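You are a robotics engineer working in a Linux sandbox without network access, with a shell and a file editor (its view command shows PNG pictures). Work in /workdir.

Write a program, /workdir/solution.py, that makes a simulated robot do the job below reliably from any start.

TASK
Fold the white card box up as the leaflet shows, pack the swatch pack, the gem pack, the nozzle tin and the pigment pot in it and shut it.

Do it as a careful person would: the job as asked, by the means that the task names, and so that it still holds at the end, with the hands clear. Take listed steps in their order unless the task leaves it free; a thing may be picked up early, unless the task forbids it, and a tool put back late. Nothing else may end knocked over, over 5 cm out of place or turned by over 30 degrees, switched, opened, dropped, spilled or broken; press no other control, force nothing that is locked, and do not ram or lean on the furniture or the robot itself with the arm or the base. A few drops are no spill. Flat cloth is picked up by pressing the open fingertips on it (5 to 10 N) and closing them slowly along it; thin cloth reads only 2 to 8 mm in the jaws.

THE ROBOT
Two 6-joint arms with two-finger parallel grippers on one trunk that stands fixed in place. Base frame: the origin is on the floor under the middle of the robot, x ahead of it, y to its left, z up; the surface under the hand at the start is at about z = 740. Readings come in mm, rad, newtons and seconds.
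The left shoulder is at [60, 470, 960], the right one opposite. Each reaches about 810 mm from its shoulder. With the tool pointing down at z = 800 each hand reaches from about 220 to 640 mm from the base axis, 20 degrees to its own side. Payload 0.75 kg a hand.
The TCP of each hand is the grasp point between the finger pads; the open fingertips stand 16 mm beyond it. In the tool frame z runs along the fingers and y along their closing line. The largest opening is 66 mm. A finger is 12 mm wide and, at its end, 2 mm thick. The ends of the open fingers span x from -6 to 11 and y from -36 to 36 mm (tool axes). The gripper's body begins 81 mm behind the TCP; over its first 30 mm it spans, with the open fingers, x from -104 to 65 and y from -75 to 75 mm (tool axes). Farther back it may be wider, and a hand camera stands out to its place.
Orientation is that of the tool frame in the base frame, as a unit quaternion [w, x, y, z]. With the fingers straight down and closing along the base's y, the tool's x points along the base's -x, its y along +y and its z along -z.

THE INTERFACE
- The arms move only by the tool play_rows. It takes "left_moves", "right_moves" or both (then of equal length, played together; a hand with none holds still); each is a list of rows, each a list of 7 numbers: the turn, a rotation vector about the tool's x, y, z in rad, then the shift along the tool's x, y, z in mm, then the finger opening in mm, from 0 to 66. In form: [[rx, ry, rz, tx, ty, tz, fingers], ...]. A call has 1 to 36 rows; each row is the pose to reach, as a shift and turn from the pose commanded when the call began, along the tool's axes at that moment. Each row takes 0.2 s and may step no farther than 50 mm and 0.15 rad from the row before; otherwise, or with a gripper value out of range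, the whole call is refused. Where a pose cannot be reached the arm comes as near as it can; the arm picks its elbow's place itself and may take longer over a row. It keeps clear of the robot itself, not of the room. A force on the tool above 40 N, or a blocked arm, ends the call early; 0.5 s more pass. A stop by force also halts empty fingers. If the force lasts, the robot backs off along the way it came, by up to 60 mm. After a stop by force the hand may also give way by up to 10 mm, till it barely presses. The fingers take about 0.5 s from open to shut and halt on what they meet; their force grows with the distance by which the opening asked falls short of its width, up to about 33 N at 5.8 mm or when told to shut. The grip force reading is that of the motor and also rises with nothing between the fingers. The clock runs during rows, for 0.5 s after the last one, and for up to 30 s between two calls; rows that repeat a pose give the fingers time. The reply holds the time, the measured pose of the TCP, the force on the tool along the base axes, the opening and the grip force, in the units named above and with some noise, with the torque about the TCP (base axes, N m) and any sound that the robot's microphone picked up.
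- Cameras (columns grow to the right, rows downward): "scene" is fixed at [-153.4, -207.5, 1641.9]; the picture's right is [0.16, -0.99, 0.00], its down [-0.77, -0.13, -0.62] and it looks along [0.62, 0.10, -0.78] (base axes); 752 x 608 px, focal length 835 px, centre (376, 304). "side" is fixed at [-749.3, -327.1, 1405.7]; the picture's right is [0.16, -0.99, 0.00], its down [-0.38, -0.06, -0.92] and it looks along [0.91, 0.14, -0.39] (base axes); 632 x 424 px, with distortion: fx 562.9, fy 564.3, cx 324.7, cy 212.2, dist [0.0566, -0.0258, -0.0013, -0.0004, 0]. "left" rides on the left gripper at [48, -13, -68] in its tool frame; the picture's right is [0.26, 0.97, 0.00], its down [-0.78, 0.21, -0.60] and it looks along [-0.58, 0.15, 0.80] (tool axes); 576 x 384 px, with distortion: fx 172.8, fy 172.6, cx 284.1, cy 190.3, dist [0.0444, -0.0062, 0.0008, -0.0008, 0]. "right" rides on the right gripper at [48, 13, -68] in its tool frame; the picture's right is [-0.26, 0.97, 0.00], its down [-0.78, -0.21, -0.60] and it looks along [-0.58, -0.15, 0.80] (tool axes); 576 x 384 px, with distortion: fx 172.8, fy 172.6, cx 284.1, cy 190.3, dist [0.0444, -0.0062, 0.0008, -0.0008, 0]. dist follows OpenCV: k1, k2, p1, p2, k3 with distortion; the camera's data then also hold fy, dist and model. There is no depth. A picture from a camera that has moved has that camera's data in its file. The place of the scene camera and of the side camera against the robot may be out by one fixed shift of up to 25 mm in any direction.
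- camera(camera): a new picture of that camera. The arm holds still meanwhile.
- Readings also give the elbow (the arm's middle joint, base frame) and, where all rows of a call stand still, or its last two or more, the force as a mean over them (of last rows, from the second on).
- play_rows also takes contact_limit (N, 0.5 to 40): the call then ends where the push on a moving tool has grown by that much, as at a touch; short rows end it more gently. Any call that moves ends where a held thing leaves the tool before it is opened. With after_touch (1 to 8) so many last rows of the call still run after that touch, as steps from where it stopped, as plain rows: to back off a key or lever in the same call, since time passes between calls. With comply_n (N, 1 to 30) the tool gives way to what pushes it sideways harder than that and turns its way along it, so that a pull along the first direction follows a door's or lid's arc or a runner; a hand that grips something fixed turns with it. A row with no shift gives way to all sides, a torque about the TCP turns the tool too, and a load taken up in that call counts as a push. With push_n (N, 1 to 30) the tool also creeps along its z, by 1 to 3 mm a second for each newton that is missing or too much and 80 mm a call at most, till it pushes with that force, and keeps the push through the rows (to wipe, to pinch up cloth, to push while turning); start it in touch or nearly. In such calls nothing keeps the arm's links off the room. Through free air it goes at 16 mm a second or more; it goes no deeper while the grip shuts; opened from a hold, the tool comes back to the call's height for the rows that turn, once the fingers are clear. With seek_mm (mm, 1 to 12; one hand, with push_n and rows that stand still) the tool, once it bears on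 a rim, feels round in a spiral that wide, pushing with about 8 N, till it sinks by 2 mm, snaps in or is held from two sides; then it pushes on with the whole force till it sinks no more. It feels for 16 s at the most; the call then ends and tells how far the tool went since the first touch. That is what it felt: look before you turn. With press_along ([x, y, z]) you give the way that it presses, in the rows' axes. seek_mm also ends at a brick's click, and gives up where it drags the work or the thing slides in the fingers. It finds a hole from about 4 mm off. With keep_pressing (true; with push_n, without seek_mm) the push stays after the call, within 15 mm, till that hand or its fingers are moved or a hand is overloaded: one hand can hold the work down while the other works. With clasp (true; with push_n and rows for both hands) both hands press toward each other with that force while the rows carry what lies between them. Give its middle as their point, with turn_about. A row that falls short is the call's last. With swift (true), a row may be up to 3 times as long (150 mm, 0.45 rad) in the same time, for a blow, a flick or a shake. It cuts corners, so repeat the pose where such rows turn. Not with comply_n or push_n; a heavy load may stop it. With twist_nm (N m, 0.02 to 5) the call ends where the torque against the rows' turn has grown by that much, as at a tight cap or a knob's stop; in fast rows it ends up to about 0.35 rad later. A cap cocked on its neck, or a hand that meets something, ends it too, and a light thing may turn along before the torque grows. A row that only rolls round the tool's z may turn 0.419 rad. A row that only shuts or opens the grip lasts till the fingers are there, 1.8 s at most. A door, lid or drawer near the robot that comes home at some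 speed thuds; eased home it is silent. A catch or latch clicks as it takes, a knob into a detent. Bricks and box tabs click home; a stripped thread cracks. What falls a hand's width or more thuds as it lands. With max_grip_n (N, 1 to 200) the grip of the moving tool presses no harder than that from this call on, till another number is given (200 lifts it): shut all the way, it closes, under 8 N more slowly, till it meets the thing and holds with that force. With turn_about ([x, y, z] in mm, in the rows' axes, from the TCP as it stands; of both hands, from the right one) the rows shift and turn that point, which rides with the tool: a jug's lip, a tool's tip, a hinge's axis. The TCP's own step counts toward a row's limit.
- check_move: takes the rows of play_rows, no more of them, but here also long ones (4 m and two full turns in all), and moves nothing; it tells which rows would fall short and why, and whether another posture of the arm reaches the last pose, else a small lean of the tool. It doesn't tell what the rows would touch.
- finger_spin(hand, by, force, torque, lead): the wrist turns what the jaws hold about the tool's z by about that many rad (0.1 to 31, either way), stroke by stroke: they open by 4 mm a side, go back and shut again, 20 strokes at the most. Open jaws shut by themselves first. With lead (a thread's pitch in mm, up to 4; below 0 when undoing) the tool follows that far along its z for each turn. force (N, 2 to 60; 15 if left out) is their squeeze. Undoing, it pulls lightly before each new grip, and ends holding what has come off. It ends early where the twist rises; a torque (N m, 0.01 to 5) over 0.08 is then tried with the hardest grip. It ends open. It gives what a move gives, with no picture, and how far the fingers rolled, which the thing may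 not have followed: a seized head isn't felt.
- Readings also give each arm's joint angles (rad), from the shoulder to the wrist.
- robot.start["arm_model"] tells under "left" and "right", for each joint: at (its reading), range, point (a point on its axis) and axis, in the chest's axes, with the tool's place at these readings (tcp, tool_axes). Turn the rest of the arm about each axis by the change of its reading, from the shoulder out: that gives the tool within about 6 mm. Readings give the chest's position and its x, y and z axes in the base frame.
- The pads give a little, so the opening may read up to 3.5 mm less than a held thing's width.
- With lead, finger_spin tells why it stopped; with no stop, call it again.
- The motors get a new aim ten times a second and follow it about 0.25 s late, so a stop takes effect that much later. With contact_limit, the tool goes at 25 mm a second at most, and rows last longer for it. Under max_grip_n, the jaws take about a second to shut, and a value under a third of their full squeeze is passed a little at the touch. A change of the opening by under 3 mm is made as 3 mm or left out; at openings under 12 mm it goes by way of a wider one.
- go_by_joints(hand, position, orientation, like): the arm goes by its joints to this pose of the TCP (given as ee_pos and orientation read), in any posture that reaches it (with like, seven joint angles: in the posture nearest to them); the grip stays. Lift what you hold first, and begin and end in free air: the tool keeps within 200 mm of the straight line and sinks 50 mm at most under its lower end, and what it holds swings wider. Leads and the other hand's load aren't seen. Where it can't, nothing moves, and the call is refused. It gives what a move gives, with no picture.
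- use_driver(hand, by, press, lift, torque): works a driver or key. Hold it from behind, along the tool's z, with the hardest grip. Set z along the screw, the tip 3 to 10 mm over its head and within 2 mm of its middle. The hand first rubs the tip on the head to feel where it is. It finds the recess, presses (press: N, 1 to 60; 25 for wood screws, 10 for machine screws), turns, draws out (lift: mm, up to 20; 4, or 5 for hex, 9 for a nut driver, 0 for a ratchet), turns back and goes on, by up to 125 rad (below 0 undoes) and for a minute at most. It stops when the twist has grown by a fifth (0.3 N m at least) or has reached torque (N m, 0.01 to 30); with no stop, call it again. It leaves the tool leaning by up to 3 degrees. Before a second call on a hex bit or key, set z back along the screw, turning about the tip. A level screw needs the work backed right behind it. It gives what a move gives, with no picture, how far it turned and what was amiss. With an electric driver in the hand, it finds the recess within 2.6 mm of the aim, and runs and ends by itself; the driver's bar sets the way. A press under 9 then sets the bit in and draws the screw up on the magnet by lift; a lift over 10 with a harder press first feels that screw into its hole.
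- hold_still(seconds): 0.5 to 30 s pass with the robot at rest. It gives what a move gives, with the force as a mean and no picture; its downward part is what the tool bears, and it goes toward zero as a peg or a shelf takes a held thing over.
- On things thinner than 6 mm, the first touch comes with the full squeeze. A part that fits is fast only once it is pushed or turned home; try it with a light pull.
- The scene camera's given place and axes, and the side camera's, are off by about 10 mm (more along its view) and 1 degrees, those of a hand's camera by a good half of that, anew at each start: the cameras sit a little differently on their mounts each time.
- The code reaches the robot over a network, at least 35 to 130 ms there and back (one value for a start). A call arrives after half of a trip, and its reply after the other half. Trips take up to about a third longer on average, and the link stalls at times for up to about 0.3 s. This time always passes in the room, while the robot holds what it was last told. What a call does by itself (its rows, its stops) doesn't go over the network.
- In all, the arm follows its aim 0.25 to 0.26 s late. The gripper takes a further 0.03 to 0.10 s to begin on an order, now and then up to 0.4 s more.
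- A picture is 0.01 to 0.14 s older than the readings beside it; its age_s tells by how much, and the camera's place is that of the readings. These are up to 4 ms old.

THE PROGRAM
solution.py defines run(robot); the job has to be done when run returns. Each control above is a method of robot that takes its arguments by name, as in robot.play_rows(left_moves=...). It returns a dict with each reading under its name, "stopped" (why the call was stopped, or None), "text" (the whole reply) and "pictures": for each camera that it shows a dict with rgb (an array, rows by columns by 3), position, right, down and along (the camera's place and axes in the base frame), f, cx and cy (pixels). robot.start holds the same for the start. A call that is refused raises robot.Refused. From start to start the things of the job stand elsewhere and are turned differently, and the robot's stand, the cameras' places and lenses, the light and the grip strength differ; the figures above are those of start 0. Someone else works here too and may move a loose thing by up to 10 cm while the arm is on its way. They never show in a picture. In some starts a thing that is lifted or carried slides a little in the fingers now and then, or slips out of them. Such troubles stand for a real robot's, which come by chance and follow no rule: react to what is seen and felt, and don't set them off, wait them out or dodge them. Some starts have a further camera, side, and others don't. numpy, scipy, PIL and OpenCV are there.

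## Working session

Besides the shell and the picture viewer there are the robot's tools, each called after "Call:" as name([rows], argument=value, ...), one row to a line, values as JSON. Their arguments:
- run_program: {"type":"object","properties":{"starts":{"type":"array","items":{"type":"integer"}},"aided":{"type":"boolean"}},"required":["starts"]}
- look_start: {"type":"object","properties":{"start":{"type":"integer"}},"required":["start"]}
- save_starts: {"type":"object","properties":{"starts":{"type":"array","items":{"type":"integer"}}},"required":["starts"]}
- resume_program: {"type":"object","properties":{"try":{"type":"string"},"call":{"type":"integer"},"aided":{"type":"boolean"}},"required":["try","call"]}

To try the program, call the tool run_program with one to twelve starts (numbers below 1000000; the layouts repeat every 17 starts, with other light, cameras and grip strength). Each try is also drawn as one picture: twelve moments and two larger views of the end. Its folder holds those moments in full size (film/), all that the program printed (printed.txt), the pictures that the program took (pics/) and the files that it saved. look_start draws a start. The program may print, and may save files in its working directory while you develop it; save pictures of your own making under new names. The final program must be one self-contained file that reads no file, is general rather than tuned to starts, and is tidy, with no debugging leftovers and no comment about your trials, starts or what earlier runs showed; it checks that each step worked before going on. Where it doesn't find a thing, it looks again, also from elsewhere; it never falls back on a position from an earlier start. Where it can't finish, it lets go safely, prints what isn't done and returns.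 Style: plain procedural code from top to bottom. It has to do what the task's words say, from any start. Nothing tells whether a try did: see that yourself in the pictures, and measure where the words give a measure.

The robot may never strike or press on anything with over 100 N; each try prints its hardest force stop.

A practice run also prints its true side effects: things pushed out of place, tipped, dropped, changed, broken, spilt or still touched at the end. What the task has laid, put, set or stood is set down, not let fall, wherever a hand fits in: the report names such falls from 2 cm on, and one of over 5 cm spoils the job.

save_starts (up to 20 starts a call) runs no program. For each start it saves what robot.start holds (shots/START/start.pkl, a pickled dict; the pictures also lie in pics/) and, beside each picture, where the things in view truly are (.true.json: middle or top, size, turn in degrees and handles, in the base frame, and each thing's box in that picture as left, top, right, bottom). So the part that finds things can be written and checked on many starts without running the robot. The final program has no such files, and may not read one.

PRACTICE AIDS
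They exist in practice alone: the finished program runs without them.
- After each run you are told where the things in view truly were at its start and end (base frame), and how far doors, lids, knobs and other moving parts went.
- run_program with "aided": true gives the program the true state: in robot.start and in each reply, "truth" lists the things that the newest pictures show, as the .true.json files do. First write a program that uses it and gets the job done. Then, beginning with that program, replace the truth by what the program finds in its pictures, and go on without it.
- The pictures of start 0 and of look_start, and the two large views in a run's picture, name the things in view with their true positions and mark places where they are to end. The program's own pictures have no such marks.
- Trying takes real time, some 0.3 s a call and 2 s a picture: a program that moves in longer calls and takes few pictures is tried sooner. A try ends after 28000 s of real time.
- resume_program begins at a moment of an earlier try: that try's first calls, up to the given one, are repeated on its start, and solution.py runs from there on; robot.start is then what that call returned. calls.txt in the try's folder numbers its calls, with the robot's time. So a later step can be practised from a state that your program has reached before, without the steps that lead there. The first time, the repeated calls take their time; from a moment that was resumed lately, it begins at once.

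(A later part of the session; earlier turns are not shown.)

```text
truly, at the start (base frame, mm): white card box middle [320.0, -30.0, 741.0], turned -149.0 degrees; swatch pack middle [471.0, 224.0, 750.0], turned -151.0 degrees; white card box inside top [321.0, -32.0, 743.0], turned -149.0 degrees; gem pack middle [252.0, 303.0, 750.0], turned 40.0 degrees; nozzle tin middle [441.0, 327.0, 750.0], turned 110.0 degrees; pigment pot middle [501.0, 134.0, 751.0], turned -10.0 degrees; white card box front wall middle [266.0, 58.0, 741.0], turned to -0.0 degrees (shut 90.0, open 0.0); white card box right side middle [223.0, -89.0, 741.0], turned to -0.0 degrees (shut 90.0, open 0.0); white card box wall top middle [250.0, 83.0, 741.0], turned to -0.0 degrees (shut 90.0, open 0.0); white card box right front ear middle [170.0, -2.0, 741.0], turned to -0.0 degrees (shut 90.0, open 0.0); white card box back wall middle [374.0, -119.0, 741.0], turned to -0.0 degrees (shut 90.0, open 0.0); white card box left side middle [416.0, 29.0, 741.0], turned to -0.0 degrees (shut 90.0, open 0.0); white card box inner wall middle [235.0, 108.0, 741.0], turned to -0.0 degrees (shut 90.0, open 0.0); white card box left front ear middle [363.0, 116.0, 741.0], turned to -0.0 degrees (shut 90.0, open 0.0); white card box right back ear middle [277.0, -177.0, 741.0], turned to 0.0 degrees (shut 90.0, open 0.0); white card box left back ear middle [470.0, -59.0, 741.0], turned to 0.0 degrees (shut 90.0, open 0.0)
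truly, at the end (base frame, mm): white card box middle [404.0, 15.0, 741.0], turned -174.0 degrees; swatch pack middle [374.0, -17.0, 753.0], turned 94.0 degrees; white card box inside top [404.0, 13.0, 743.0], turned -174.0 degrees; gem pack middle [441.0, -17.0, 753.0], turned 96.0 degrees; nozzle tin middle [432.0, 46.0, 753.0], turned 152.0 degrees; pigment pot middle [370.0, 44.0, 754.0], turned -116.0 degrees; white card box wall top middle [397.0, 88.0, 794.0], turned to 92.3 degrees (shut 90.0, open 0.0); white card box right front ear middle [340.0, 82.0, 768.0], turned to 89.6 degrees (shut 90.0, open 0.0); white card box front wall middle [396.0, 91.0, 768.0], turned to 89.5 degrees (shut 90.0, open 0.0); white card box inner wall middle [397.0, 84.0, 768.0], turned to 86.9 degrees (shut 90.0, open 0.0); white card box lid flap middle [398.0, 79.0, 768.0], turned to 85.6 degrees (shut 90.0, open 0.0); white card box left front ear middle [454.0, 93.0, 768.0], turned to 89.6 degrees (shut 90.0, open 0.0); white card box right back ear middle [354.0, -64.0, 768.0], turned to 89.5 degrees (shut 90.0, open 0.0)
truly, parts that move: white card box front wall turns from 90 (shut) to 0 (open) degrees: -0 at the start, -0.1 to 96.6 on the way, 89.5 at the end; white card box right side turns from 90 (shut) to 0 (open) degrees: -0 at the start, -0 to 140.2 on the way, 89.6 at the end; white card box wall top turns from 90 (shut) to 0 (open) degrees: -0 at the start, -0 to 93.7 on the way, 92.3 at the end; white card box right front ear turns from 90 (shut) to 0 (open) degrees: -0 at the start, -11.6 to 150.1 on the way, 89.6 at the end; white card box back wall turns from 90 (shut) to 0 (open) degrees: -0 at the start, -0.1 to 90.5 on the way, 87.7 at the end; white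 card box left side turns from 90 (shut) to 0 (open) degrees: -0 at the start, -0 to 141.2 on the way, 89.6 at the end; white card box inner wall turns from 90 (shut) to 0 (open) degrees: -0 at the start, -0 to 122.4 on the way, 86.9 at the end; white card box left front ear turns from 90 (shut) to 0 (open) degrees: -0 at the start, -13.6 to 163.8 on the way, 89.6 at the end
The box is folded, packed and shut.

start 180: the program ran to its end; ended at 1838 s after 948 calls; force stops 0; side effects: none; picture: runs/105_start180/film.png
truly, at the start (base frame, mm): white card box middle [293.0, -180.0, 741.0], turned 111.0 degrees; swatch pack middle [448.0, 64.0, 750.0], turned -82.0 degrees; white card box inside top [291.0, -181.0, 743.0], turned 111.0 degrees; gem pack middle [567.0, 3.0, 750.0], turned 135.0 degrees; nozzle tin middle [646.0, -244.0, 750.0], turned -113.0 degrees; pigment pot middle [484.0, -5.0, 751.0], turned -135.0 degrees; white card box right front ear middle [347.0, -38.0, 741.0], turned to -0.0 degrees (shut 90.0, open 0.0); white card box left side middle [334.0, -286.0, 741.0], turned to -0.0 degrees (shut 90.0, open 0.0); white card box left front ear middle [429.0, -248.0, 741.0], turned to -0.0 degrees (shut 90.0, open 0.0); white card box right side middle [251.0, -75.0, 741.0], turned to -0.0 degrees (shut 90.0, open 0.0); box leaflet middle [488.0, -539.0, 873.0], turned -127.0 degrees; white card box left back ear middle [238.0, -323.0, 741.0], turned to 0.0 degrees (shut 90.0, open 0.0); white card box wall top middle [417.0, -132.0, 741.0], turned to -0.0 degrees (shut 90.0, open 0.0); white card box inner wall middle [444.0, -121.0, 741.0], turned to -0.0 degrees (shut 90.0, open 0.0); white card box front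 wall middle [389.0, -143.0, 741.0], turned to -0.0 degrees (shut 90.0, open 0.0); white card box back wall middle [196.0, -218.0, 741.0], turned to -0.0 degrees (shut 90.0, open 0.0)
truly, at the end (base frame, mm): white card box middle [397.0, -28.0, 741.0], turned 179.0 degrees; swatch pack middle [364.0, -54.0, 753.0], turned -91.0 degrees; white card box inside top [397.0, -30.0, 743.0], turned 179.0 degrees; gem pack middle [431.0, -67.0, 753.0], turned 90.0 degrees; nozzle tin middle [429.0, 3.0, 753.0], turned -80.0 degrees; pigment pot middle [365.0, 9.0, 754.0], turned 55.0 degrees; box leaflet middle [488.0, -539.0, 873.0], turned -127.0 degrees; white card box right back ear middle [338.0, -100.0, 768.0], turned to 89.5 degrees (shut 90.0, open 0.0); white card box back wall middle [395.0, -106.0, 768.0], turned to 87.6 degrees (shut 90.0, open 0.0); white card box wall top middle [398.0, 46.0, 794.0], turned to 92.5 degrees (shut 90.0, open 0.0); white card box left back ear middle [452.0, -103.0, 768.0], turned to 89.5 degrees (shut 90.0, open 0.0)
truly, parts that move: white card box right front ear turns from 90 (shut) to 0 (open) degrees: -0 at the start, -17.8 to 163.7 on the way, 89.6 at the end; white card box left side turns from 90 (shut) to 0 (open) degrees: -0 at the start, -0 to 141.8 on the way, 89.7 at the end; white card box left front ear turns from 90 (shut) to 0 (open) degrees: -0 at the start, -11.3 to 165.3 on the way, 89.6 at the end; white card box right side turns from 90 (shut) to 0 (open) degrees: -0 at the start, -0 to 142.7 on the way, 89.7 at the end; white card box left back ear turns from 90 (shut) to 0 (open) degrees: 0 at the start, -11.5 to 163.9 on the way, 89.5 at the end; white card box wall top turns from 90 (shut)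 to 0 (open) degrees: -0 at the start, -0 to 93.9 on the way, 92.5 at the end; white card box inner wall turns from 90 (shut) to 0 (open) degrees: -0 at the start, -0.2 to 126.8 on the way, 86.7 at the end; white card box front wall turns from 90 (shut) to 0 (open) degrees: -0 at the start, -0.1 to 91.3 on the way, 89.5 at the end
Trying again: the pigment pot is not in the jaws
Trying again: the box is not where it was
Trying again: stopped in row 5 (left hand): the held thing left the tool; the commanded pose is now the measured one
The box is folded, packed and shut.

start 181: the program ran to its end; ended at 1542 s after 773 calls; force stops 0; side effects: none; picture: runs/105_start181/film.png
truly, at the start (base frame, mm): white card box middle [367.0, -51.0, 741.0], turned -150.0 degrees; swatch pack middle [354.0, 200.0, 750.0], turned 178.0 degrees; white card box inside top [368.0, -52.0, 743.0], turned -150.0 degrees; gem pack middle [484.0, 227.0, 750.0], turned -104.0 degrees; nozzle tin middle [512.0, 113.0, 750.0], turned -154.0 degrees; pigment pot middle [242.0, 354.0, 751.0], turned 68.0 degrees; white card box front wall middle [315.0, 39.0, 741.0], turned to -0.0 degrees (shut 90.0, open 0.0); white card box wall top middle [300.0, 64.0, 741.0], turned to -0.0 degrees (shut 90.0, open 0.0); white card box right front ear middle [218.0, -19.0, 741.0], turned to -0.0 degrees (shut 90.0, open 0.0); white card box inner wall middle [285.0, 90.0, 741.0], turned to -0.0 degrees (shut 90.0, open 0.0); white card box right side middle [269.0, -108.0, 741.0], turned to -0.0 degrees (shut 90.0, open 0.0); white card box left front ear middle [413.0, 95.0, 741.0], turned to -0.0 degrees (shut 90.0, open 0.0); white card box left side middle [465.0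, 6.0, 741.0], turned to -0.0 degrees (shut 90.0, open 0.0); white card box back wall middle [419.0, -140.0, 741.0], turned to -0.0 degrees (shut 90.0, open 0.0); white card box right back ear middle [321.0, -196.0, 741.0], turned to 0.0 degrees (shut 90.0, open 0.0); white card box left back ear middle [516.0, -82.0, 741.0], turned to 0.0 degrees (shut 90.0, open 0.0)
truly, at the end (base frame, mm): white card box middle [402.0, 7.0, 741.0], turned -173.0 degrees; swatch pack middle [373.0, -24.0, 753.0], turned 98.0 degrees; white card box inside top [402.0, 6.0, 743.0], turned -173.0 degrees; gem pack middle [433.0, -18.0, 753.0], turned 97.0 degrees; nozzle tin middle [428.0, 43.0, 753.0], turned -64.0 degrees; pigment pot middle [365.0, 40.0, 754.0], turned 167.0 degrees; white card box wall top middle [393.0, 80.0, 794.0], turned to 91.6 degrees (shut 90.0, open 0.0); white card box right front ear middle [336.0, 74.0, 768.0], turned to 89.6 degrees (shut 90.0, open 0.0); white card box front wall middle [393.0, 84.0, 768.0], turned to 89.5 degrees (shut 90.0, open 0.0); white card box inner wall middle [394.0, 77.0, 768.0], turned to 87.6 degrees (shut 90.0, open 0.0); white card box lid flap middle [394.0, 72.0, 769.0], turned to 86.3 degrees (shut 90.0, open 0.0); white card box right back ear middle [353.0, -72.0, 768.0], turned to 89.5 degrees (shut 90.0, open 0.0); white card box left front ear middle [450.0, 87.0, 768.0], turned to 89.6 degrees (shut 90.0, open 0.0)
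truly, parts that move: white card box front wall turns from 90 (shut) to 0 (open) degrees: -0 at the start, -0.1 to 95.3 on the way, 89.5 at the end; white card box wall top turns from 90 (shut) to 0 (open) degrees: -0 at the start, -0 to 93 on the way, 91.6 at the end; white card box right front ear turns from 90 (shut) to 0 (open) degrees: -0 at the start, -12.2 to 154 on the way, 89.6 at the end; white card box inner wall turns from 90 (shut) to 0 (open) degrees: -0 at the start, -0 to 120.6 on the way, 87.6 at the end; white card box right side turns from 90 (shut) to 0 (open) degrees: -0 at the start, -0 to 140.5 on the way, 89.5 at the end; white card box left front ear turns from 90 (shut) to 0 (open) degrees: -0 at the start, -18 to 155.7 on the way, 89.6 at the end; white card box left side turns from 90 (shut) to 0 (open) degrees: -0 at the start, -0 to 142.8 on the way, 89.5 at the end; white card box back wall turns from 90 (shut) to 0 (open) degrees: -0 at the start, -0.5 to 90.5 on the way, 87.7 at the end
The box is folded, packed and shut.

start 182: the program ran to its end; ended at 1904 s after 911 calls; force stops 0; side effects: none; picture: runs/105_start182/film.png
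truly, at the start (base frame, mm): white card box middle [286.0, -304.0, 741.0], turned 118.0 degrees; swatch pack middle [359.0, -69.0, 750.0], turned -8.0 degrees; white card box inside top [285.0, -305.0, 743.0], turned 118.0 degrees; gem pack middle [521.0, -199.0, 750.0], turned -26.0 degrees; nozzle tin middle [476.0, 36.0, 750.0], turned 62.0 degrees; pigment pot middle [424.0, 100.0, 751.0], turned -35.0 degrees; box leaflet middle [501.0, -502.0, 873.0], turned -149.0 degrees; white card box left front ear middle [429.0, -357.0, 741.0], turned to -0.0 degrees (shut 90.0, open 0.0); white card box left side middle [338.0, -404.0, 741.0], turned to -0.0 degrees (shut 90.0, open 0.0); white card box front wall middle [378.0, -256.0, 741.0], turned to -0.0 degrees (shut 90.0, open 0.0); white card box wall top middle [404.0, -242.0, 741.0], turned to -0.0 degrees (shut 90.0, open 0.0); white card box inner wall middle [430.0, -229.0, 741.0], turned to -0.0 degrees (shut 90.0, open 0.0); white card box left back ear middle [247.0, -451.0, 741.0], turned to 0.0 degrees (shut 90.0, open 0.0); white card box right front ear middle [325.0, -156.0, 741.0], turned to -0.0 degrees (shut 90.0, open 0.0); white card box back wall middle [195.0, -352.0, 741.0], turned to -0.0 degrees (shut 90.0, open 0.0); white card box right side middle [234.0, -204.0, 741.0], turned to -0.0 degrees (shut 90.0, open 0.0)
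truly, at the end (base frame, mm): white card box middle [404.0, -1.0, 741.0], turned 175.0 degrees; swatch pack middle [368.0, -26.0, 753.0], turned -95.0 degrees; white card box inside top [404.0, -3.0, 743.0], turned 175.0 degrees; gem pack middle [432.0, -36.0, 753.0], turned 81.0 degrees; nozzle tin middle [437.0, 27.0, 753.0], turned 31.0 degrees; pigment pot middle [373.0, 36.0, 754.0], turned -100.0 degrees; box leaflet middle [501.0, -502.0, 873.0], turned -149.0 degrees; white card box wall top middle [410.0, 72.0, 794.0], turned to 93.1 degrees (shut 90.0, open 0.0); white card box right front ear middle [353.0, 77.0, 768.0], turned to 89.6 degrees (shut 90.0, open 0.0); white card box front wall middle [410.0, 76.0, 768.0], turned to 89.5 degrees (shut 90.0, open 0.0); white card box back wall middle [398.0, -78.0, 768.0], turned to 87.7 degrees (shut 90.0, open 0.0); white card box inner wall middle [410.0, 69.0, 768.0], turned to 86.1 degrees (shut 90.0, open 0.0)
truly, parts that move: white card box left front ear turns from 90 (shut) to 0 (open) degrees: -0 at the start, -8.2 to 162.1 on the way, 89.6 at the end; white card box left side turns from 90 (shut) to 0 (open) degrees: -0 at the start, -0 to 138.6 on the way, 89.8 at the end; white card box front wall turns from 90 (shut) to 0 (open) degrees: -0 at the start, -0.1 to 95.3 on the way, 89.5 at the end; white card box wall top turns from 90 (shut) to 0 (open) degrees: -0 at the start, -0.1 to 94.2 on the way, 93.1 at the end; white card box inner wall turns from 90 (shut) to 0 (open) degrees: -0 at the start, -0 to 122.7 on the way, 86.1 at the end; white card box left back ear turns from 90 (shut) to 0 (open) degrees: 0 at the start, -8.1 to 160.4 on the way, 89.5 at the end; white card box right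 front ear turns from 90 (shut) to 0 (open) degrees: -0 at the start, -19 to 151 on the way, 89.6 at the end; white card box back wall turns from 90 (shut) to 0 (open) degrees: -0 at the start, -0.6 to 90.5 on the way, 87.7 at the end
Trying again: the nozzle tin is not in the jaws
Trying again: the jaws have lost the edge of the right side
The box is folded, packed and shut.

start 183: the program ran to its end; ended at 1610 s after 795 calls; force stops 0; side effects: none; picture: runs/105_start183/film.png
truly, at the start (base frame, mm): white card box middle [418.0, -43.0, 741.0], turned -179.0 degrees; swatch pack middle [375.0, 310.0, 750.0], turned -46.0 degrees; white card box inside top [418.0, -45.0, 743.0], turned -179.0 degrees; gem pack middle [572.0, 283.0, 750.0], turned 88.0 degrees; nozzle tin middle [460.0, 364.0, 750.0], turned -5.0 degrees; pigment pot middle [583.0, 116.0, 751.0], turned -2.0 degrees; white card box right side middle [305.0, -45.0, 741.0], turned to -0.0 degrees (shut 90.0, open 0.0); white card box right front ear middle [304.0, 58.0, 741.0], turned to -0.0 degrees (shut 90.0, open 0.0); white card box front wall middle [417.0, 60.0, 741.0], turned to -0.0 degrees (shut 90.0, open 0.0); white card box right back ear middle [307.0, -147.0, 741.0], turned to 0.0 degrees (shut 90.0, open 0.0); white card box wall top middle [416.0, 90.0, 741.0], turned to -0.0 degrees (shut 90.0, open 0.0); white card box back wall middle [420.0, -146.0, 741.0], turned to -0.0 degrees (shut 90.0, open 0.0); white card box inner wall middle [416.0, 119.0, 741.0], turned to -0.0 degrees (shut 90.0, open 0.0); white card box left side middle [531.0, -41.0, 741.0], turned to -0.0 degrees (shut 90.0, open 0.0); white card box left front ear middle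 [530.0, 61.0, 741.0], turned to -0.0 degrees (shut 90.0, open 0.0); white card box left back ear middle [533.0, -144.0, 741.0], turned to 0.0 degrees (shut 90.0, open 0.0)
truly, at the end (base frame, mm): white card box middle [387.0, 8.0, 741.0], turned -168.0 degrees; swatch pack middle [361.0, -24.0, 753.0], turned 102.0 degrees; white card box inside top [387.0, 7.0, 743.0], turned -168.0 degrees; gem pack middle [428.0, -18.0, 753.0], turned 102.0 degrees; nozzle tin middle [413.0, 45.0, 753.0], turned 62.0 degrees; pigment pot middle [347.0, 40.0, 754.0], turned 20.0 degrees; white card box wall top middle [372.0, 80.0, 794.0], turned to 90.8 degrees (shut 90.0, open 0.0); white card box front wall middle [371.0, 83.0, 768.0], turned to 89.5 degrees (shut 90.0, open 0.0); white card box inner wall middle [373.0, 76.0, 768.0], turned to 88.4 degrees (shut 90.0, open 0.0); white card box left front ear middle [428.0, 92.0, 768.0], turned to 89.6 degrees (shut 90.0, open 0.0); white card box right back ear middle [346.0, -76.0, 768.0], turned to 89.5 degrees (shut 90.0, open 0.0); white card box right front ear middle [316.0, 68.0, 768.0], turned to 89.6 degrees (shut 90.0, open 0.0); white card box lid flap middle [373.0, 72.0, 770.0], turned to 86.5 degrees (shut 90.0, open 0.0)
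truly, parts that move: white card box right side turns from 90 (shut) to 0 (open) degrees: -0 at the start, -0.1 to 142.7 on the way, 89.4 at the end; white card box right front ear turns from 90 (shut) to 0 (open) degrees: -0 at the start, -17.8 to 157.7 on the way, 89.6 at the end; white card box front wall turns from 90 (shut) to 0 (open) degrees: -0 at the start, -0.1 to 95.7 on the way, 89.5 at the end; white card box right back ear turns from 90 (shut) to 0 (open) degrees: 0 at the start, -17.7 to 157.5 on the way, 89.5 at the end; white card box wall top turns from 90 (shut) to 0 (open) degrees: -0 at the start, -0.2 to 92 on the way, 90.8 at the end; white card box back wall turns from 90 (shut) to 0 (open) degrees: -0 at the start, -0.1 to 90.5 on the way, 87.6 at the end; white card box inner wall turns from 90 (shut) to 0 (open) degrees: -0 at the start, -0 to 120.4 on the way, 88.4 at the end; white card box left side turns from 90 (shut) to 0 (open) degrees: -0 at the start, -0 to 142.8 on the way, 89.4 at the end
Trying again: the jaws have lost the edge of the right side
The box is folded, packed and shut.

start 184: the program ran to its end; ended at 1657 s after 832 calls; force stops 1, the hardest at 40 N; side effects: none; picture: runs/105_start184/film.png
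truly, at the start (base frame, mm): white card box middle [342.0, -120.0, 741.0], turned 169.0 degrees; swatch pack middle [649.0, 262.0, 750.0], turned -148.0 degrees; white card box inside top [342.0, -121.0, 743.0], turned 169.0 degrees; gem pack middle [554.0, -161.0, 750.0], turned 10.0 degrees; nozzle tin middle [471.0, 156.0, 750.0], turned 85.0 degrees; pigment pot middle [513.0, 97.0, 751.0], turned 121.0 degrees; white card box back wall middle [322.0, -221.0, 741.0], turned to -0.0 degrees (shut 90.0, open 0.0); white card box left back ear middle [433.0, -242.0, 741.0], turned to 0.0 degrees (shut 90.0, open 0.0); white card box left side middle [453.0, -142.0, 741.0], turned to -0.0 degrees (shut 90.0, open 0.0); white card box inner wall middle [374.0, 40.0, 741.0], turned to -0.0 degrees (shut 90.0, open 0.0); white card box wall top middle [368.0, 11.0, 741.0], turned to -0.0 degrees (shut 90.0, open 0.0); white card box lid middle [303.0, -317.0, 741.0], turned to 0.0 degrees (shut 90.0, open 0.0); white card box left lid wing middle [403.0, -340.0, 741.0], turned to 0.0 degrees (shut 90.0, open 0.0); white card box right front ear middle [251.0, 3.0, 741.0], turned to -0.0 degrees (shut 90.0, open 0.0); white card box front wall middle [362.0, -18.0, 741.0], turned to -0.0 degrees (shut 90.0, open 0.0); white card box right side middle [231.0, -98.0, 741.0], turned to -0.0 degrees (shut 90.0, open 0.0)
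truly, at the end (base frame, mm): white card box middle [401.0, 17.0, 741.0], turned 174.0 degrees; swatch pack middle [365.0, -6.0, 753.0], turned -97.0 degrees; white card box inside top [401.0, 15.0, 743.0], turned 174.0 degrees; gem pack middle [430.0, -20.0, 753.0], turned 84.0 degrees; nozzle tin middle [438.0, 44.0, 753.0], turned 157.0 degrees; pigment pot middle [373.0, 54.0, 754.0], turned 90.0 degrees; box leaflet middle [544.0, -399.0, 873.0], turned -137.0 degrees; white card box wall top middle [410.0, 90.0, 794.0], turned to 93.8 degrees (shut 90.0, open 0.0); white card box front wall middle [410.0, 93.0, 768.0], turned to 89.5 degrees (shut 90.0, open 0.0); white card box inner wall middle [409.0, 86.0, 768.0], turned to 85.4 degrees (shut 90.0, open 0.0); white card box lid flap middle [409.0, 82.0, 768.0], turned to 85.9 degrees (shut 90.0, open 0.0)
truly, parts that move: white card box back wall turns from 90 (shut) to 0 (open) degrees: -0 at the start, -0.1 to 90.5 on the way, 87.6 at the end; white card box left back ear turns from 90 (shut) to 0 (open) degrees: 0 at the start, -11 to 161.3 on the way, 89.6 at the end; white card box left side turns from 90 (shut) to 0 (open) degrees: -0 at the start, -0 to 140 on the way, 89.8 at the end; white card box inner wall turns from 90 (shut) to 0 (open) degrees: -0 at the start, -0 to 119.8 on the way, 85.4 at the end; white card box wall top turns from 90 (shut) to 0 (open) degrees: -0 at the start, -0 to 94.9 on the way, 93.8 at the end; white card box lid turns from 90 (shut) to 0 (open) degrees: 0 at the start, -0.4 to 93.9 on the way, 93.9 at the end; white card box left lid wing turns from 90 (shut) to 0 (open) degrees: 0 at the start, 0 to 156.5 on the way, 90.1 at the end; white card box right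 front ear turns from 90 (shut) to 0 (open) degrees: -0 at the start, -13.6 to 157.2 on the way, 89.6 at the end
Trying again: the jaws have lost the edge of the right side
Trying again: the jaws have lost the edge of the right lid wing
The box is folded, packed and shut.
```

```bash
cd /workdir && cmp solution.py old/solution_105.py && echo same
for d in runs/*_start*; do s=${d##*start}; s=${s%%_*}; if [ $((s%17)) = 4 ] && [ ${d:5:3} -ge 70 ] 2>/dev/null; then echo "$d $(cat $d/printed.txt $d/out.txt 2>/dev/null | grep -c 'no posture') $(tail -1 $d/printed.txt | cut -c1-60) $(ls $d | grep -c state_)"; fi; done; grep -h -c "" /dev/null; grep -l "no posture fits to carry" runs/0[789]*/*.txt runs/1*/*.txt | tr '\n' ' '
```

```text
same
runs/070_start4 0  9
runs/075_start38 0  10
runs/077_start38 0  3
runs/078_start55 0  16
runs/082_start106 0 The box is folded, packed and shut. 0
runs/091_start123 0  16
runs/094_start140 0 Stopped: the cameras do not show the flat box. Not done: fin 0
runs/096_start157 0 The box is folded, packed and shut. 0
runs/105_start174 6 Stopped: the gem pack is not in the box. Not done: pack the  0
0
runs/071_start12/out.txt runs/092_start126/out.txt runs/099_start163/printed.txt runs/105_start174/printed.txt 
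```

View /workdir/runs/105_start174/film.png

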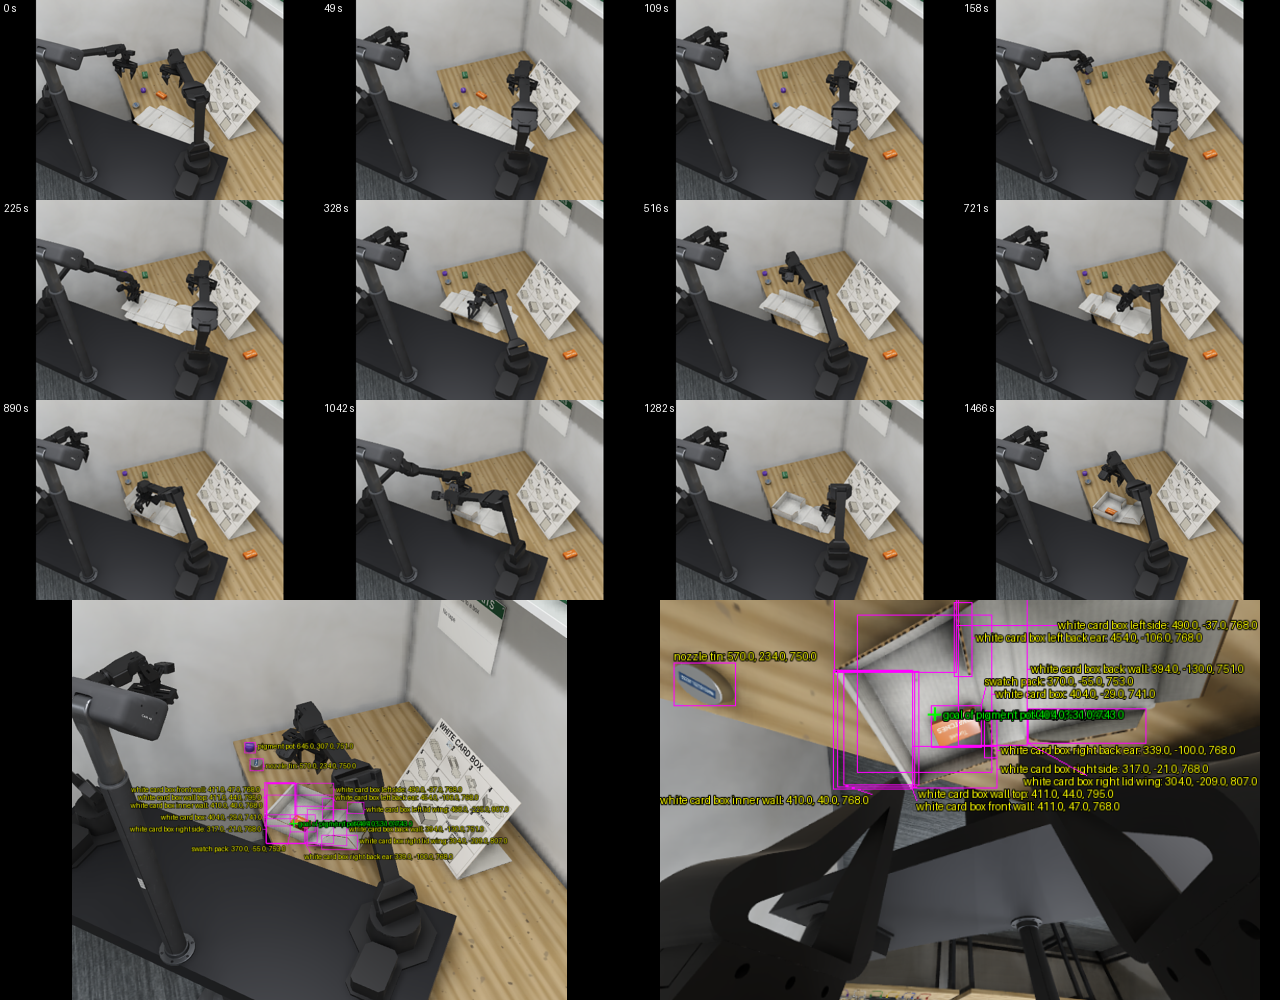

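```bash
cd /workdir && cmp solution.py old/solution_105.py && echo same && wc -l src/*.py solution.py && cat src/task.py
```

```text
same
    97 src/box.py
   187 src/ctl.py
   102 src/dev.py
     1 src/expA.py
     6 src/expB.py
   151 src/find.py
   429 src/fold.py
   101 src/job.py
   147 src/kin.py
   128 src/look.py
   251 src/plan.py
   130 src/see.py
   317 src/task.py
   110 src/vis.py
  2048 solution.py
  4205 total

# ---------------------------------------------------------------- coming down on things

def arrive(o, hover=8.0):
    """Come down from the first pose of an option to just over its second, and correct the sag there."""
    move(o.hand, shift(hover * UP) @ o.T[1], 12)
    settle(o.hand)


def press(o, force):
    """Set the fingertips down on the box."""
    travel(o.hand, o.T[0], o.width[0])
    check_box(o.hand)
    arrive(o)
    move(o.hand, shift(-UP) @ o.T[1], 2.5)
    lean(o.hand, -force * UP)


def lift_off(h, rise=70.0):
    S.arm[h].push = np.zeros(3)
    move(h, shift(6 * UP) @ aimed(h), 3)
    move(h, shift((rise - 6) * UP) @ aimed(h), 16)


def let_go():
    """Stop pushing, ease the jaws and lift whichever hand is low."""
    S.held = None
    for h, a in S.arm.items():
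        a.push, a.bias, a.aim, a.adrift = np.zeros(3), np.zeros(6), a.q, True
        low = S.B[2, 3] + 110 - where(h)[2, 3]
        if low > 0:
            try:
                set_grip(h, min(S.reading[h + '_grip_width'] + 10, 66))
                lift_off(h, low + 10)
            except (Trouble, S.robot.Refused) as trouble:
                print('While letting go:', trouble)


# ---------------------------------------------------------------- carrying the items

SLOTS = {'swatch pack': (-28, 32), 'gem pack': (-32, -32), 'nozzle tin': (29, -32), 'pigment pot': (35, 32)}
ITEM_GRIP = 9


def is_round(name):
    return np.ptp(ITEMS[name][:, 0]) < np.ptp(ITEMS[name][:, 1]) + 1


def plan_grasps(name):
    """Ways to take an item across its width: squarely by its middle or, failing that, by one end and askew."""
    half, width, dots = ITEMS[name][:, 0].max(), np.ptp(ITEMS[name][:, 1]), np.concatenate([raised_dots(), room_dots(name)])
    odd = [(5, 0, 0)] if is_round(name) else list(product((0.55 * half, -0.55 * half), (0, 15, -15, 28, -28), (0, 12, -12)))
    for ways in ([(0, 0, 0)], odd):
        options = []
        for (along, skew, slant), yaw, tilt in product(ways, range(0, 360, 20 if is_round(name) else 180), range(-50, 51, 5 if ways is odd else 10)):
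            R = rz(np.radians(yaw + skew + 90)) @ stance(tilt, slant, 1)
            T = S.items[name] @ pose(R, rz(np.radians(yaw)) @ [along, 0, 12.5 + abs(slant) / 4] - R @ [TIP[0], 0, 8])
            span = (width + 12 * abs(np.sin(np.radians(skew)))) / np.cos(np.radians(skew)) + abs(slant) / 4
            options += [option(h, [shift(85 * UP) @ T, T], min(span + gap, 66), abs(tilt) / 60 + 6 / gap + abs(skew) / 30 + abs(slant) / 12,
                               tilt=abs(tilt), span=span, square=ways is not odd) for h, gap in product(SIDE, (26, 12))]
        options = ranked(options, dots)
        if options:
            break
    return options


def plan_carry(name, goals):
    """How to take an item and set it down at one of the goals, each a pose and a cost; into the box it goes only in a square grip."""
    at, grasps, options = S.items[name], plan_grasps(name), []
    for g in [g for kind in product(SIDE, range(0, 51, 5)) for g in [g for g in grasps if (g.hand, g.tilt) == kind][:3]]:
        for goal, cost in goals:
            T, boxed = goal @ inv(at) @ g.T[1], goal[2, 3] > S.B[2, 3] + 1
            if g.square or not boxed:
                options.append(option(g.hand, [shift((72 if boxed else 40) * UP) @ T, T], min(g.span + 11, 66), g.score + cost, grasp=g, goal=goal))
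    return best(options, np.concatenate([raised_dots(), room_dots(name)]), 'carry the ' + name, lambda o: approachable(o) and approachable(o.grasp))


def hover_over(name, plan):
    """Hold a hand over an item and look at it, till it is seen where it was expected; gives the plan for it as it lies."""
    for _ in range(4):
        o, before = plan(), S.items[name]
        park(OTHER[o.hand])
        travel(o.hand, o.grasp.T[0], 66)
        found = find_item(name, [take(o.hand)])
        if not found:
            seek_item(name)
            found = [S.items[name]]
        off = place_of(before)[2] - place_of(found[0])[2]
        S.items[name] = found[0] @ pose(rz(off if is_round(name) else np.pi * np.round(off / np.pi)), [0, 0, 0])
        if np.linalg.norm((S.items[name] - before)[:3, 3]) < 15:
            o = plan()
            park(OTHER[o.hand])
            travel(o.hand, o.grasp.T[0], o.grasp.width[0])
            return o
    raise Trouble('the %s does not show from close by' % name)


def carry_item(name, goals):
    """Pick an item up and set it down at one of the goals."""
    o = hover_over(name, lambda: plan_carry(name, goals()))
    h, grasp, width = o.hand, o.grasp, np.ptp(ITEMS[name][:, 1])
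    arrive(grasp, 24)
    move(h, grasp.T[1], 5)
    set_grip(h, 0, ITEM_GRIP)
    if not width - 8 < S.reading[h + '_grip_width'] < grasp.span + 4:
        raise Trouble('the %s is not in the jaws' % name)
    S.held, S.in_hand = name, inv(where(h)) @ S.items[name]
    S.in_hand[1, 3] = 0
    S.former.pop(name, None)
    over, down = shift(o.goal[:3, 3] - apply(o.T[1], S.in_hand[:3, 3])) @ o.T
    try:
        lift_off(h, over[2, 3] - down[2, 3])
        travel(h, over)
        if o.goal[2, 3] > S.B[2, 3] + 1:
            check_box(h)
        arrive(option(h, [over, down], 0), 26)
        if S.reading[h + '_grip_width'] < width - 8:
            raise Trouble('the %s has slipped' % name)
        move(h, shift(-2 * UP) @ down, 4)
    except Trouble:
        if S.reading[h + '_grip_width'] > width - 8:
            put_back(h, grasp)
        raise
    S.held, S.items[name] = None, o.goal
    set_grip(h, o.width[0])
    lift_off(h, over[2, 3] - down[2, 3])


def put_back(h, grasp):
    lift_off(h, max(grasp.T[0][2, 3] - aimed(h)[2, 3], 10))
    travel(h, grasp.T[0])
    move(h, grasp.T[1], 6)


def free_places(name, keep_off, nearer=0.0):
    """Poses on the bare table for an item, clear of the points given and of all other things, also of where these last lay."""
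    spots = GRID[::3, ::3].reshape(-1, 3) * [1, 1, 0] + S.B[2, 3] * UP
    things = np.concatenate([room_dots(name)] + [apply(T, ITEMS[n]) for n, T in S.former.items() if n != name])
    room = [cKDTree(P[:, :2]).query(spots[:, :2])[0] - spare for P, spare in ((keep_off, 25), (things, 0), (S.leaflet, 30))]
    room = np.min(room + [on_table(spots) + 15, spots[:, 0] - PLATFORM_X - 30], 0) - ITEMS[name][:, 0].max() - 22
    goals, trip = [], np.linalg.norm(spots - S.items[name][:3, 3], axis=1) / 500 + np.maximum(np.abs(spots[:, 1]) - 500, 0) / 150
    for h in SIDE:
        far = np.linalg.norm((spots - shoulder(h))[:, :2], axis=1)
        cost = np.maximum(far - 520 + nearer, 0) / 70 + np.maximum(far - 620, 0) / 25 + trip + np.exp(-room / 20)
        for k in [k for k in np.argsort(cost) if room[k] > 0 and 300 < far[k] < 720][:25]:
            home = np.arctan2(*(spots[k] - shoulder(h))[1::-1])
            goals += [(box_pose([*spots[k, :2], home + a, spots[k, 2]]), cost[k]) for a in np.radians(np.arange(0, 360, 45 if is_round(name) else 90))]
    return goals


def clear_way(places, margin, later=()):
    """Set aside the items that lie where the box is to stand or to pass, if may be also clear of where it is to go later."""
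    soon, ever = [np.concatenate([apply(box_pose(x) @ inv(S.B), box_dots()) for x in row]) for row in (places, [*places, *later])]
    tree = cKDTree(soon[:, :2])
    for name in [n for n in ITEMS if n not in S.packed]:
        def goals():
            return free_places(name, ever) + [(T, cost + 2) for T, cost in free_places(name, soon) * bool(later)]
        persist(lambda: tree.query(apply(S.items[name], ITEMS[name])[:, :2])[0].min() > margin,
                lambda: carry_item(name, goals), None, 'the %s lies in the way' % name)


def in_box(name):
    """Whether an item lies on the floor of the box, clear of where the wings and the flap come down."""
    P = apply(inv(S.B) @ S.items[name], ITEMS[name])
    return bool(-72 < P[:, 0].min() and P[:, 0].max() < 64 and np.abs(P[:, 1]).max() < 78)


def pack(name):
    """Put an item into its place in the box, by way of a handier place where one grip will not do."""
    def slot():
        u, v = SLOTS[name]
        behind = [apply(inv(S.B) @ S.items[n], ITEMS[n])[:, 0].max() for n in S.packed if SLOTS[n][1] == v]
        half = ITEMS[name][:, 0].max()
        u = min(max([u] + [end + half + 6 for end in behind]), 56.5 - half)
        return [(S.B @ pose(rz(np.radians(a)), [u, v, CARD]), 0.0) for a in range(0, 360, 20 if is_round(name) else 180)]
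    try:
        plan_carry(name, slot())
    except Trouble:
        return carry_item(name, lambda: free_places(name, box_dots(), 100))
    carry_item(name, slot)
    found = find_item(name, look(), CARD) or find_item(name, look(twice=True), CARD)
    if found:
        S.items[name] = found[0]
    if in_box(name):
        S.packed.add(name)


# ---------------------------------------------------------------- sliding the box

HANDY = np.array([402.0, 5.0, np.radians(92)])
BASE_SPOTS = [(u, v, CARD) for u in (-35, -10, 15, 35) for v in (-44, -22, 0, 22, 44)]


def toward(goal):
    step = np.r_[goal[:3], S.B[2, 3]] - place_of(S.B)
    step[2] = (step[2] + np.pi) % (2 * np.pi) - np.pi
    return step


def standing_room(places):
    """For poses of the box, how far it keeps from the leaflet and the walls, and how far its base lies within the table."""
    own, T = apply(inv(S.B), box_dots()[::2]), np.array([box_pose(x) for x in places])
    P = carry(T, own)
    walls = -(P @ S.walls[:, :3].T + S.walls[:, 3]).max((1, 2), initial=-99)
    return np.minimum(cKDTree(S.leaflet).query(P)[0].min(1), walls), on_table(carry(T, prism(SQUARE * [55, 80], 0))).min(1)


def standing_places():
    """Poses in which the box stands free between the arms, the handiest first."""
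    places = np.array([[*HANDY + [x, y, np.radians(a)], S.B[2, 3]] for x, y, a in product(range(-70, 41, 10), range(-105, 61, 15), range(-36, 37, 6))])
    clear, borne = standing_room(places)
    cost = (((places[:, :3] - HANDY) / [20, 35, 0.25]) ** 2).sum(1) + 8 * np.exp(-clear / 25) + 3 * np.exp(-borne / 12)
    return [places[k] for k in np.argsort(cost) if clear[k] > 20 and borne[k] > 0]


def plan_slide(goal):
    """The hands' paths for the next leg toward a pose, and the poses on the way: one hand shifts the box, two also turn it."""
    now, step = place_of(S.B), toward(goal)
    inside = [(73, 0, 56.5)] if S.packed else [(35, 0, CARD), (0, 0, CARD), (20, 40, CARD), (20, -40, CARD)] + [(105, 0, CARD)] * bool(S.ang['front wall'] < 3)
    on_lid = [(u, v, CARD) for u in (-215, -170) for v in (-30, 0, 30)] * bool(S.ang['back wall'] < 6)
    shares = [(1, 1), (0.5, 0.5)] * bool(abs(step[2]) > 0.04) + [(0.6, 0), (0.3, 0)] * bool(abs(step[2]) > 0.04 and np.hypot(*step[:2]) > 30)
    for along, round_ in shares + [(1, 0)] * bool(np.hypot(*step[:2]) > 6) + [(0, 0.5)] * bool(abs(step[2]) > 0.1):
        places = [now + step * [along, along, round_, 0] * f for f in np.linspace(0, 1, 6)]
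        clear, borne = standing_room(places)
        if clear.min() < min(clear[0], 14) - 3 or borne.min() < min(borne[0], 0) - 25:
            continue
        moves = [box_pose(x) @ inv(S.B) for x in places]
        dots, found = [np.concatenate([apply(D, raised_dots()), S.leaflet]) for D in moves[:1] + moves], []
        for spots in [inside] + [on_lid] * bool(round_):
            options = [option(o.hand, [o.T[0]] + [D @ o.T[1] for D in moves], 0, o.cost - abs(apply(inv(S.B), o.T[1, :3, 3])[0]) / 200 * round_)
                       for o in holds(spots, [0])]
            found.append(ranked(options, dots))
        if all(found) and not round_:
            return found[0][:1], places
        pairs = [(a.score + b.score + 1.5 * strain(arm_gaps(h, a.T[1:], a.width[1:], b.T[1:], b.width[1:]).diagonal().min(keepdims=True) - 15), a, b)
                 for h in SIDE for a in [o for o in found[0] if o.hand == h][:12] for b in [o for o in found[-1] if o.hand != h][:12]]
        score, *pair = min(pairs, key=lambda p: p[0], default=[99])
        if score < 50:
            return pair, places
    raise Trouble('no way fits to slide the box')


def slide_leg(goal):
    """Press the fingertips on the box and slide it toward a pose."""
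    hands, places = plan_slide(goal)
    clear_way(places, 30, [places[-1] + (toward(goal) - toward(places[-1])) * f for f in np.linspace(0.2, 1, 5)])
    if len(hands) == 1:
        park(OTHER[hands[0].hand])
    else:
        park(hands[1].hand)
    for o in hands:
        press(o, 8)
    start = {o.hand: where(o.hand)[:3, 3] - aimed(o.hand)[:3, 3] for o in hands}
    rows = int(max(np.linalg.norm(o.T[2, :3, 3] - o.T[1, :3, 3]) for o in hands) / 6) + 1
    play({o.hand: [joints_for(o.hand, shift(-UP) @ A @ dpose(dlog(inv(A) @ T) * (k + 1) / rows))
                   for A, T in zip(o.T[1:], o.T[2:]) for k in range(rows)] for o in hands})
    play({h: [joints_for(h, shift((miss - where(h)[:3, 3] + aimed(h)[:3, 3]) * [1, 1, 0]) @ aimed(h))] for h, miss in start.items()}, ramp=3)
    moved = box_pose(places[-1]) @ inv(S.B)
    S.items.update({name: moved @ S.items[name] for name in S.packed})
    S.B = moved @ S.B
    for o in hands:
        lift_off(o.hand)


def slide(goal, near=7.0):
    persist(lambda: np.hypot(*toward(goal)[:2]) < near and abs(toward(goal)[2]) < 0.05, lambda: slide_leg(goal), {}, 'the box does not slide into place', 8)


def feasible(plan, place):
    """Whether a step could be planned with the box at a pose, with some room to spare."""
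    kept = S.B, S.items
    S.B, S.items, S.slack = box_pose(place), {}, 5.0
    try:
        return bool(plan())
    except Trouble:
        return False
    finally:
        (S.B, S.items), S.slack = kept, 0.0


def fitted(plan):
    """Plan a step, first sliding the box to where the arms can do it if need be."""
    clear_way([place_of(S.B)], 25)
    try:
        return plan()
    except Trouble:
        places = standing_places()
    for _ in range(30):
        if places and feasible(plan, places[0]):
            slide(places[0])
            clear_way([place_of(S.B)], 45)
            break
        places = [x for x in places if np.linalg.norm((x - places[0])[:3] / [14, 20, 0.13]) > 1]
    return plan()


def attempt(action):
    """Whether an action ran to its end; if not, the hands let go."""
    try:
        action()
        S.trusted = False
        return True
    except (Trouble, S.robot.Refused) as trouble:
        print('Trying again:', trouble)
        let_go()
        return False


def persist(done, action, ranges, failure, tries=5, shapes=({},)):
    """Repeat an action, and unless it worked and `ranges` is None a look at the box, till it is done."""
    for _ in range(tries):
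        if done():
            return
        if not attempt(action) or ranges is not None:
            look(ranges, shapes)
    if not done():
        raise Stuck(failure)
```

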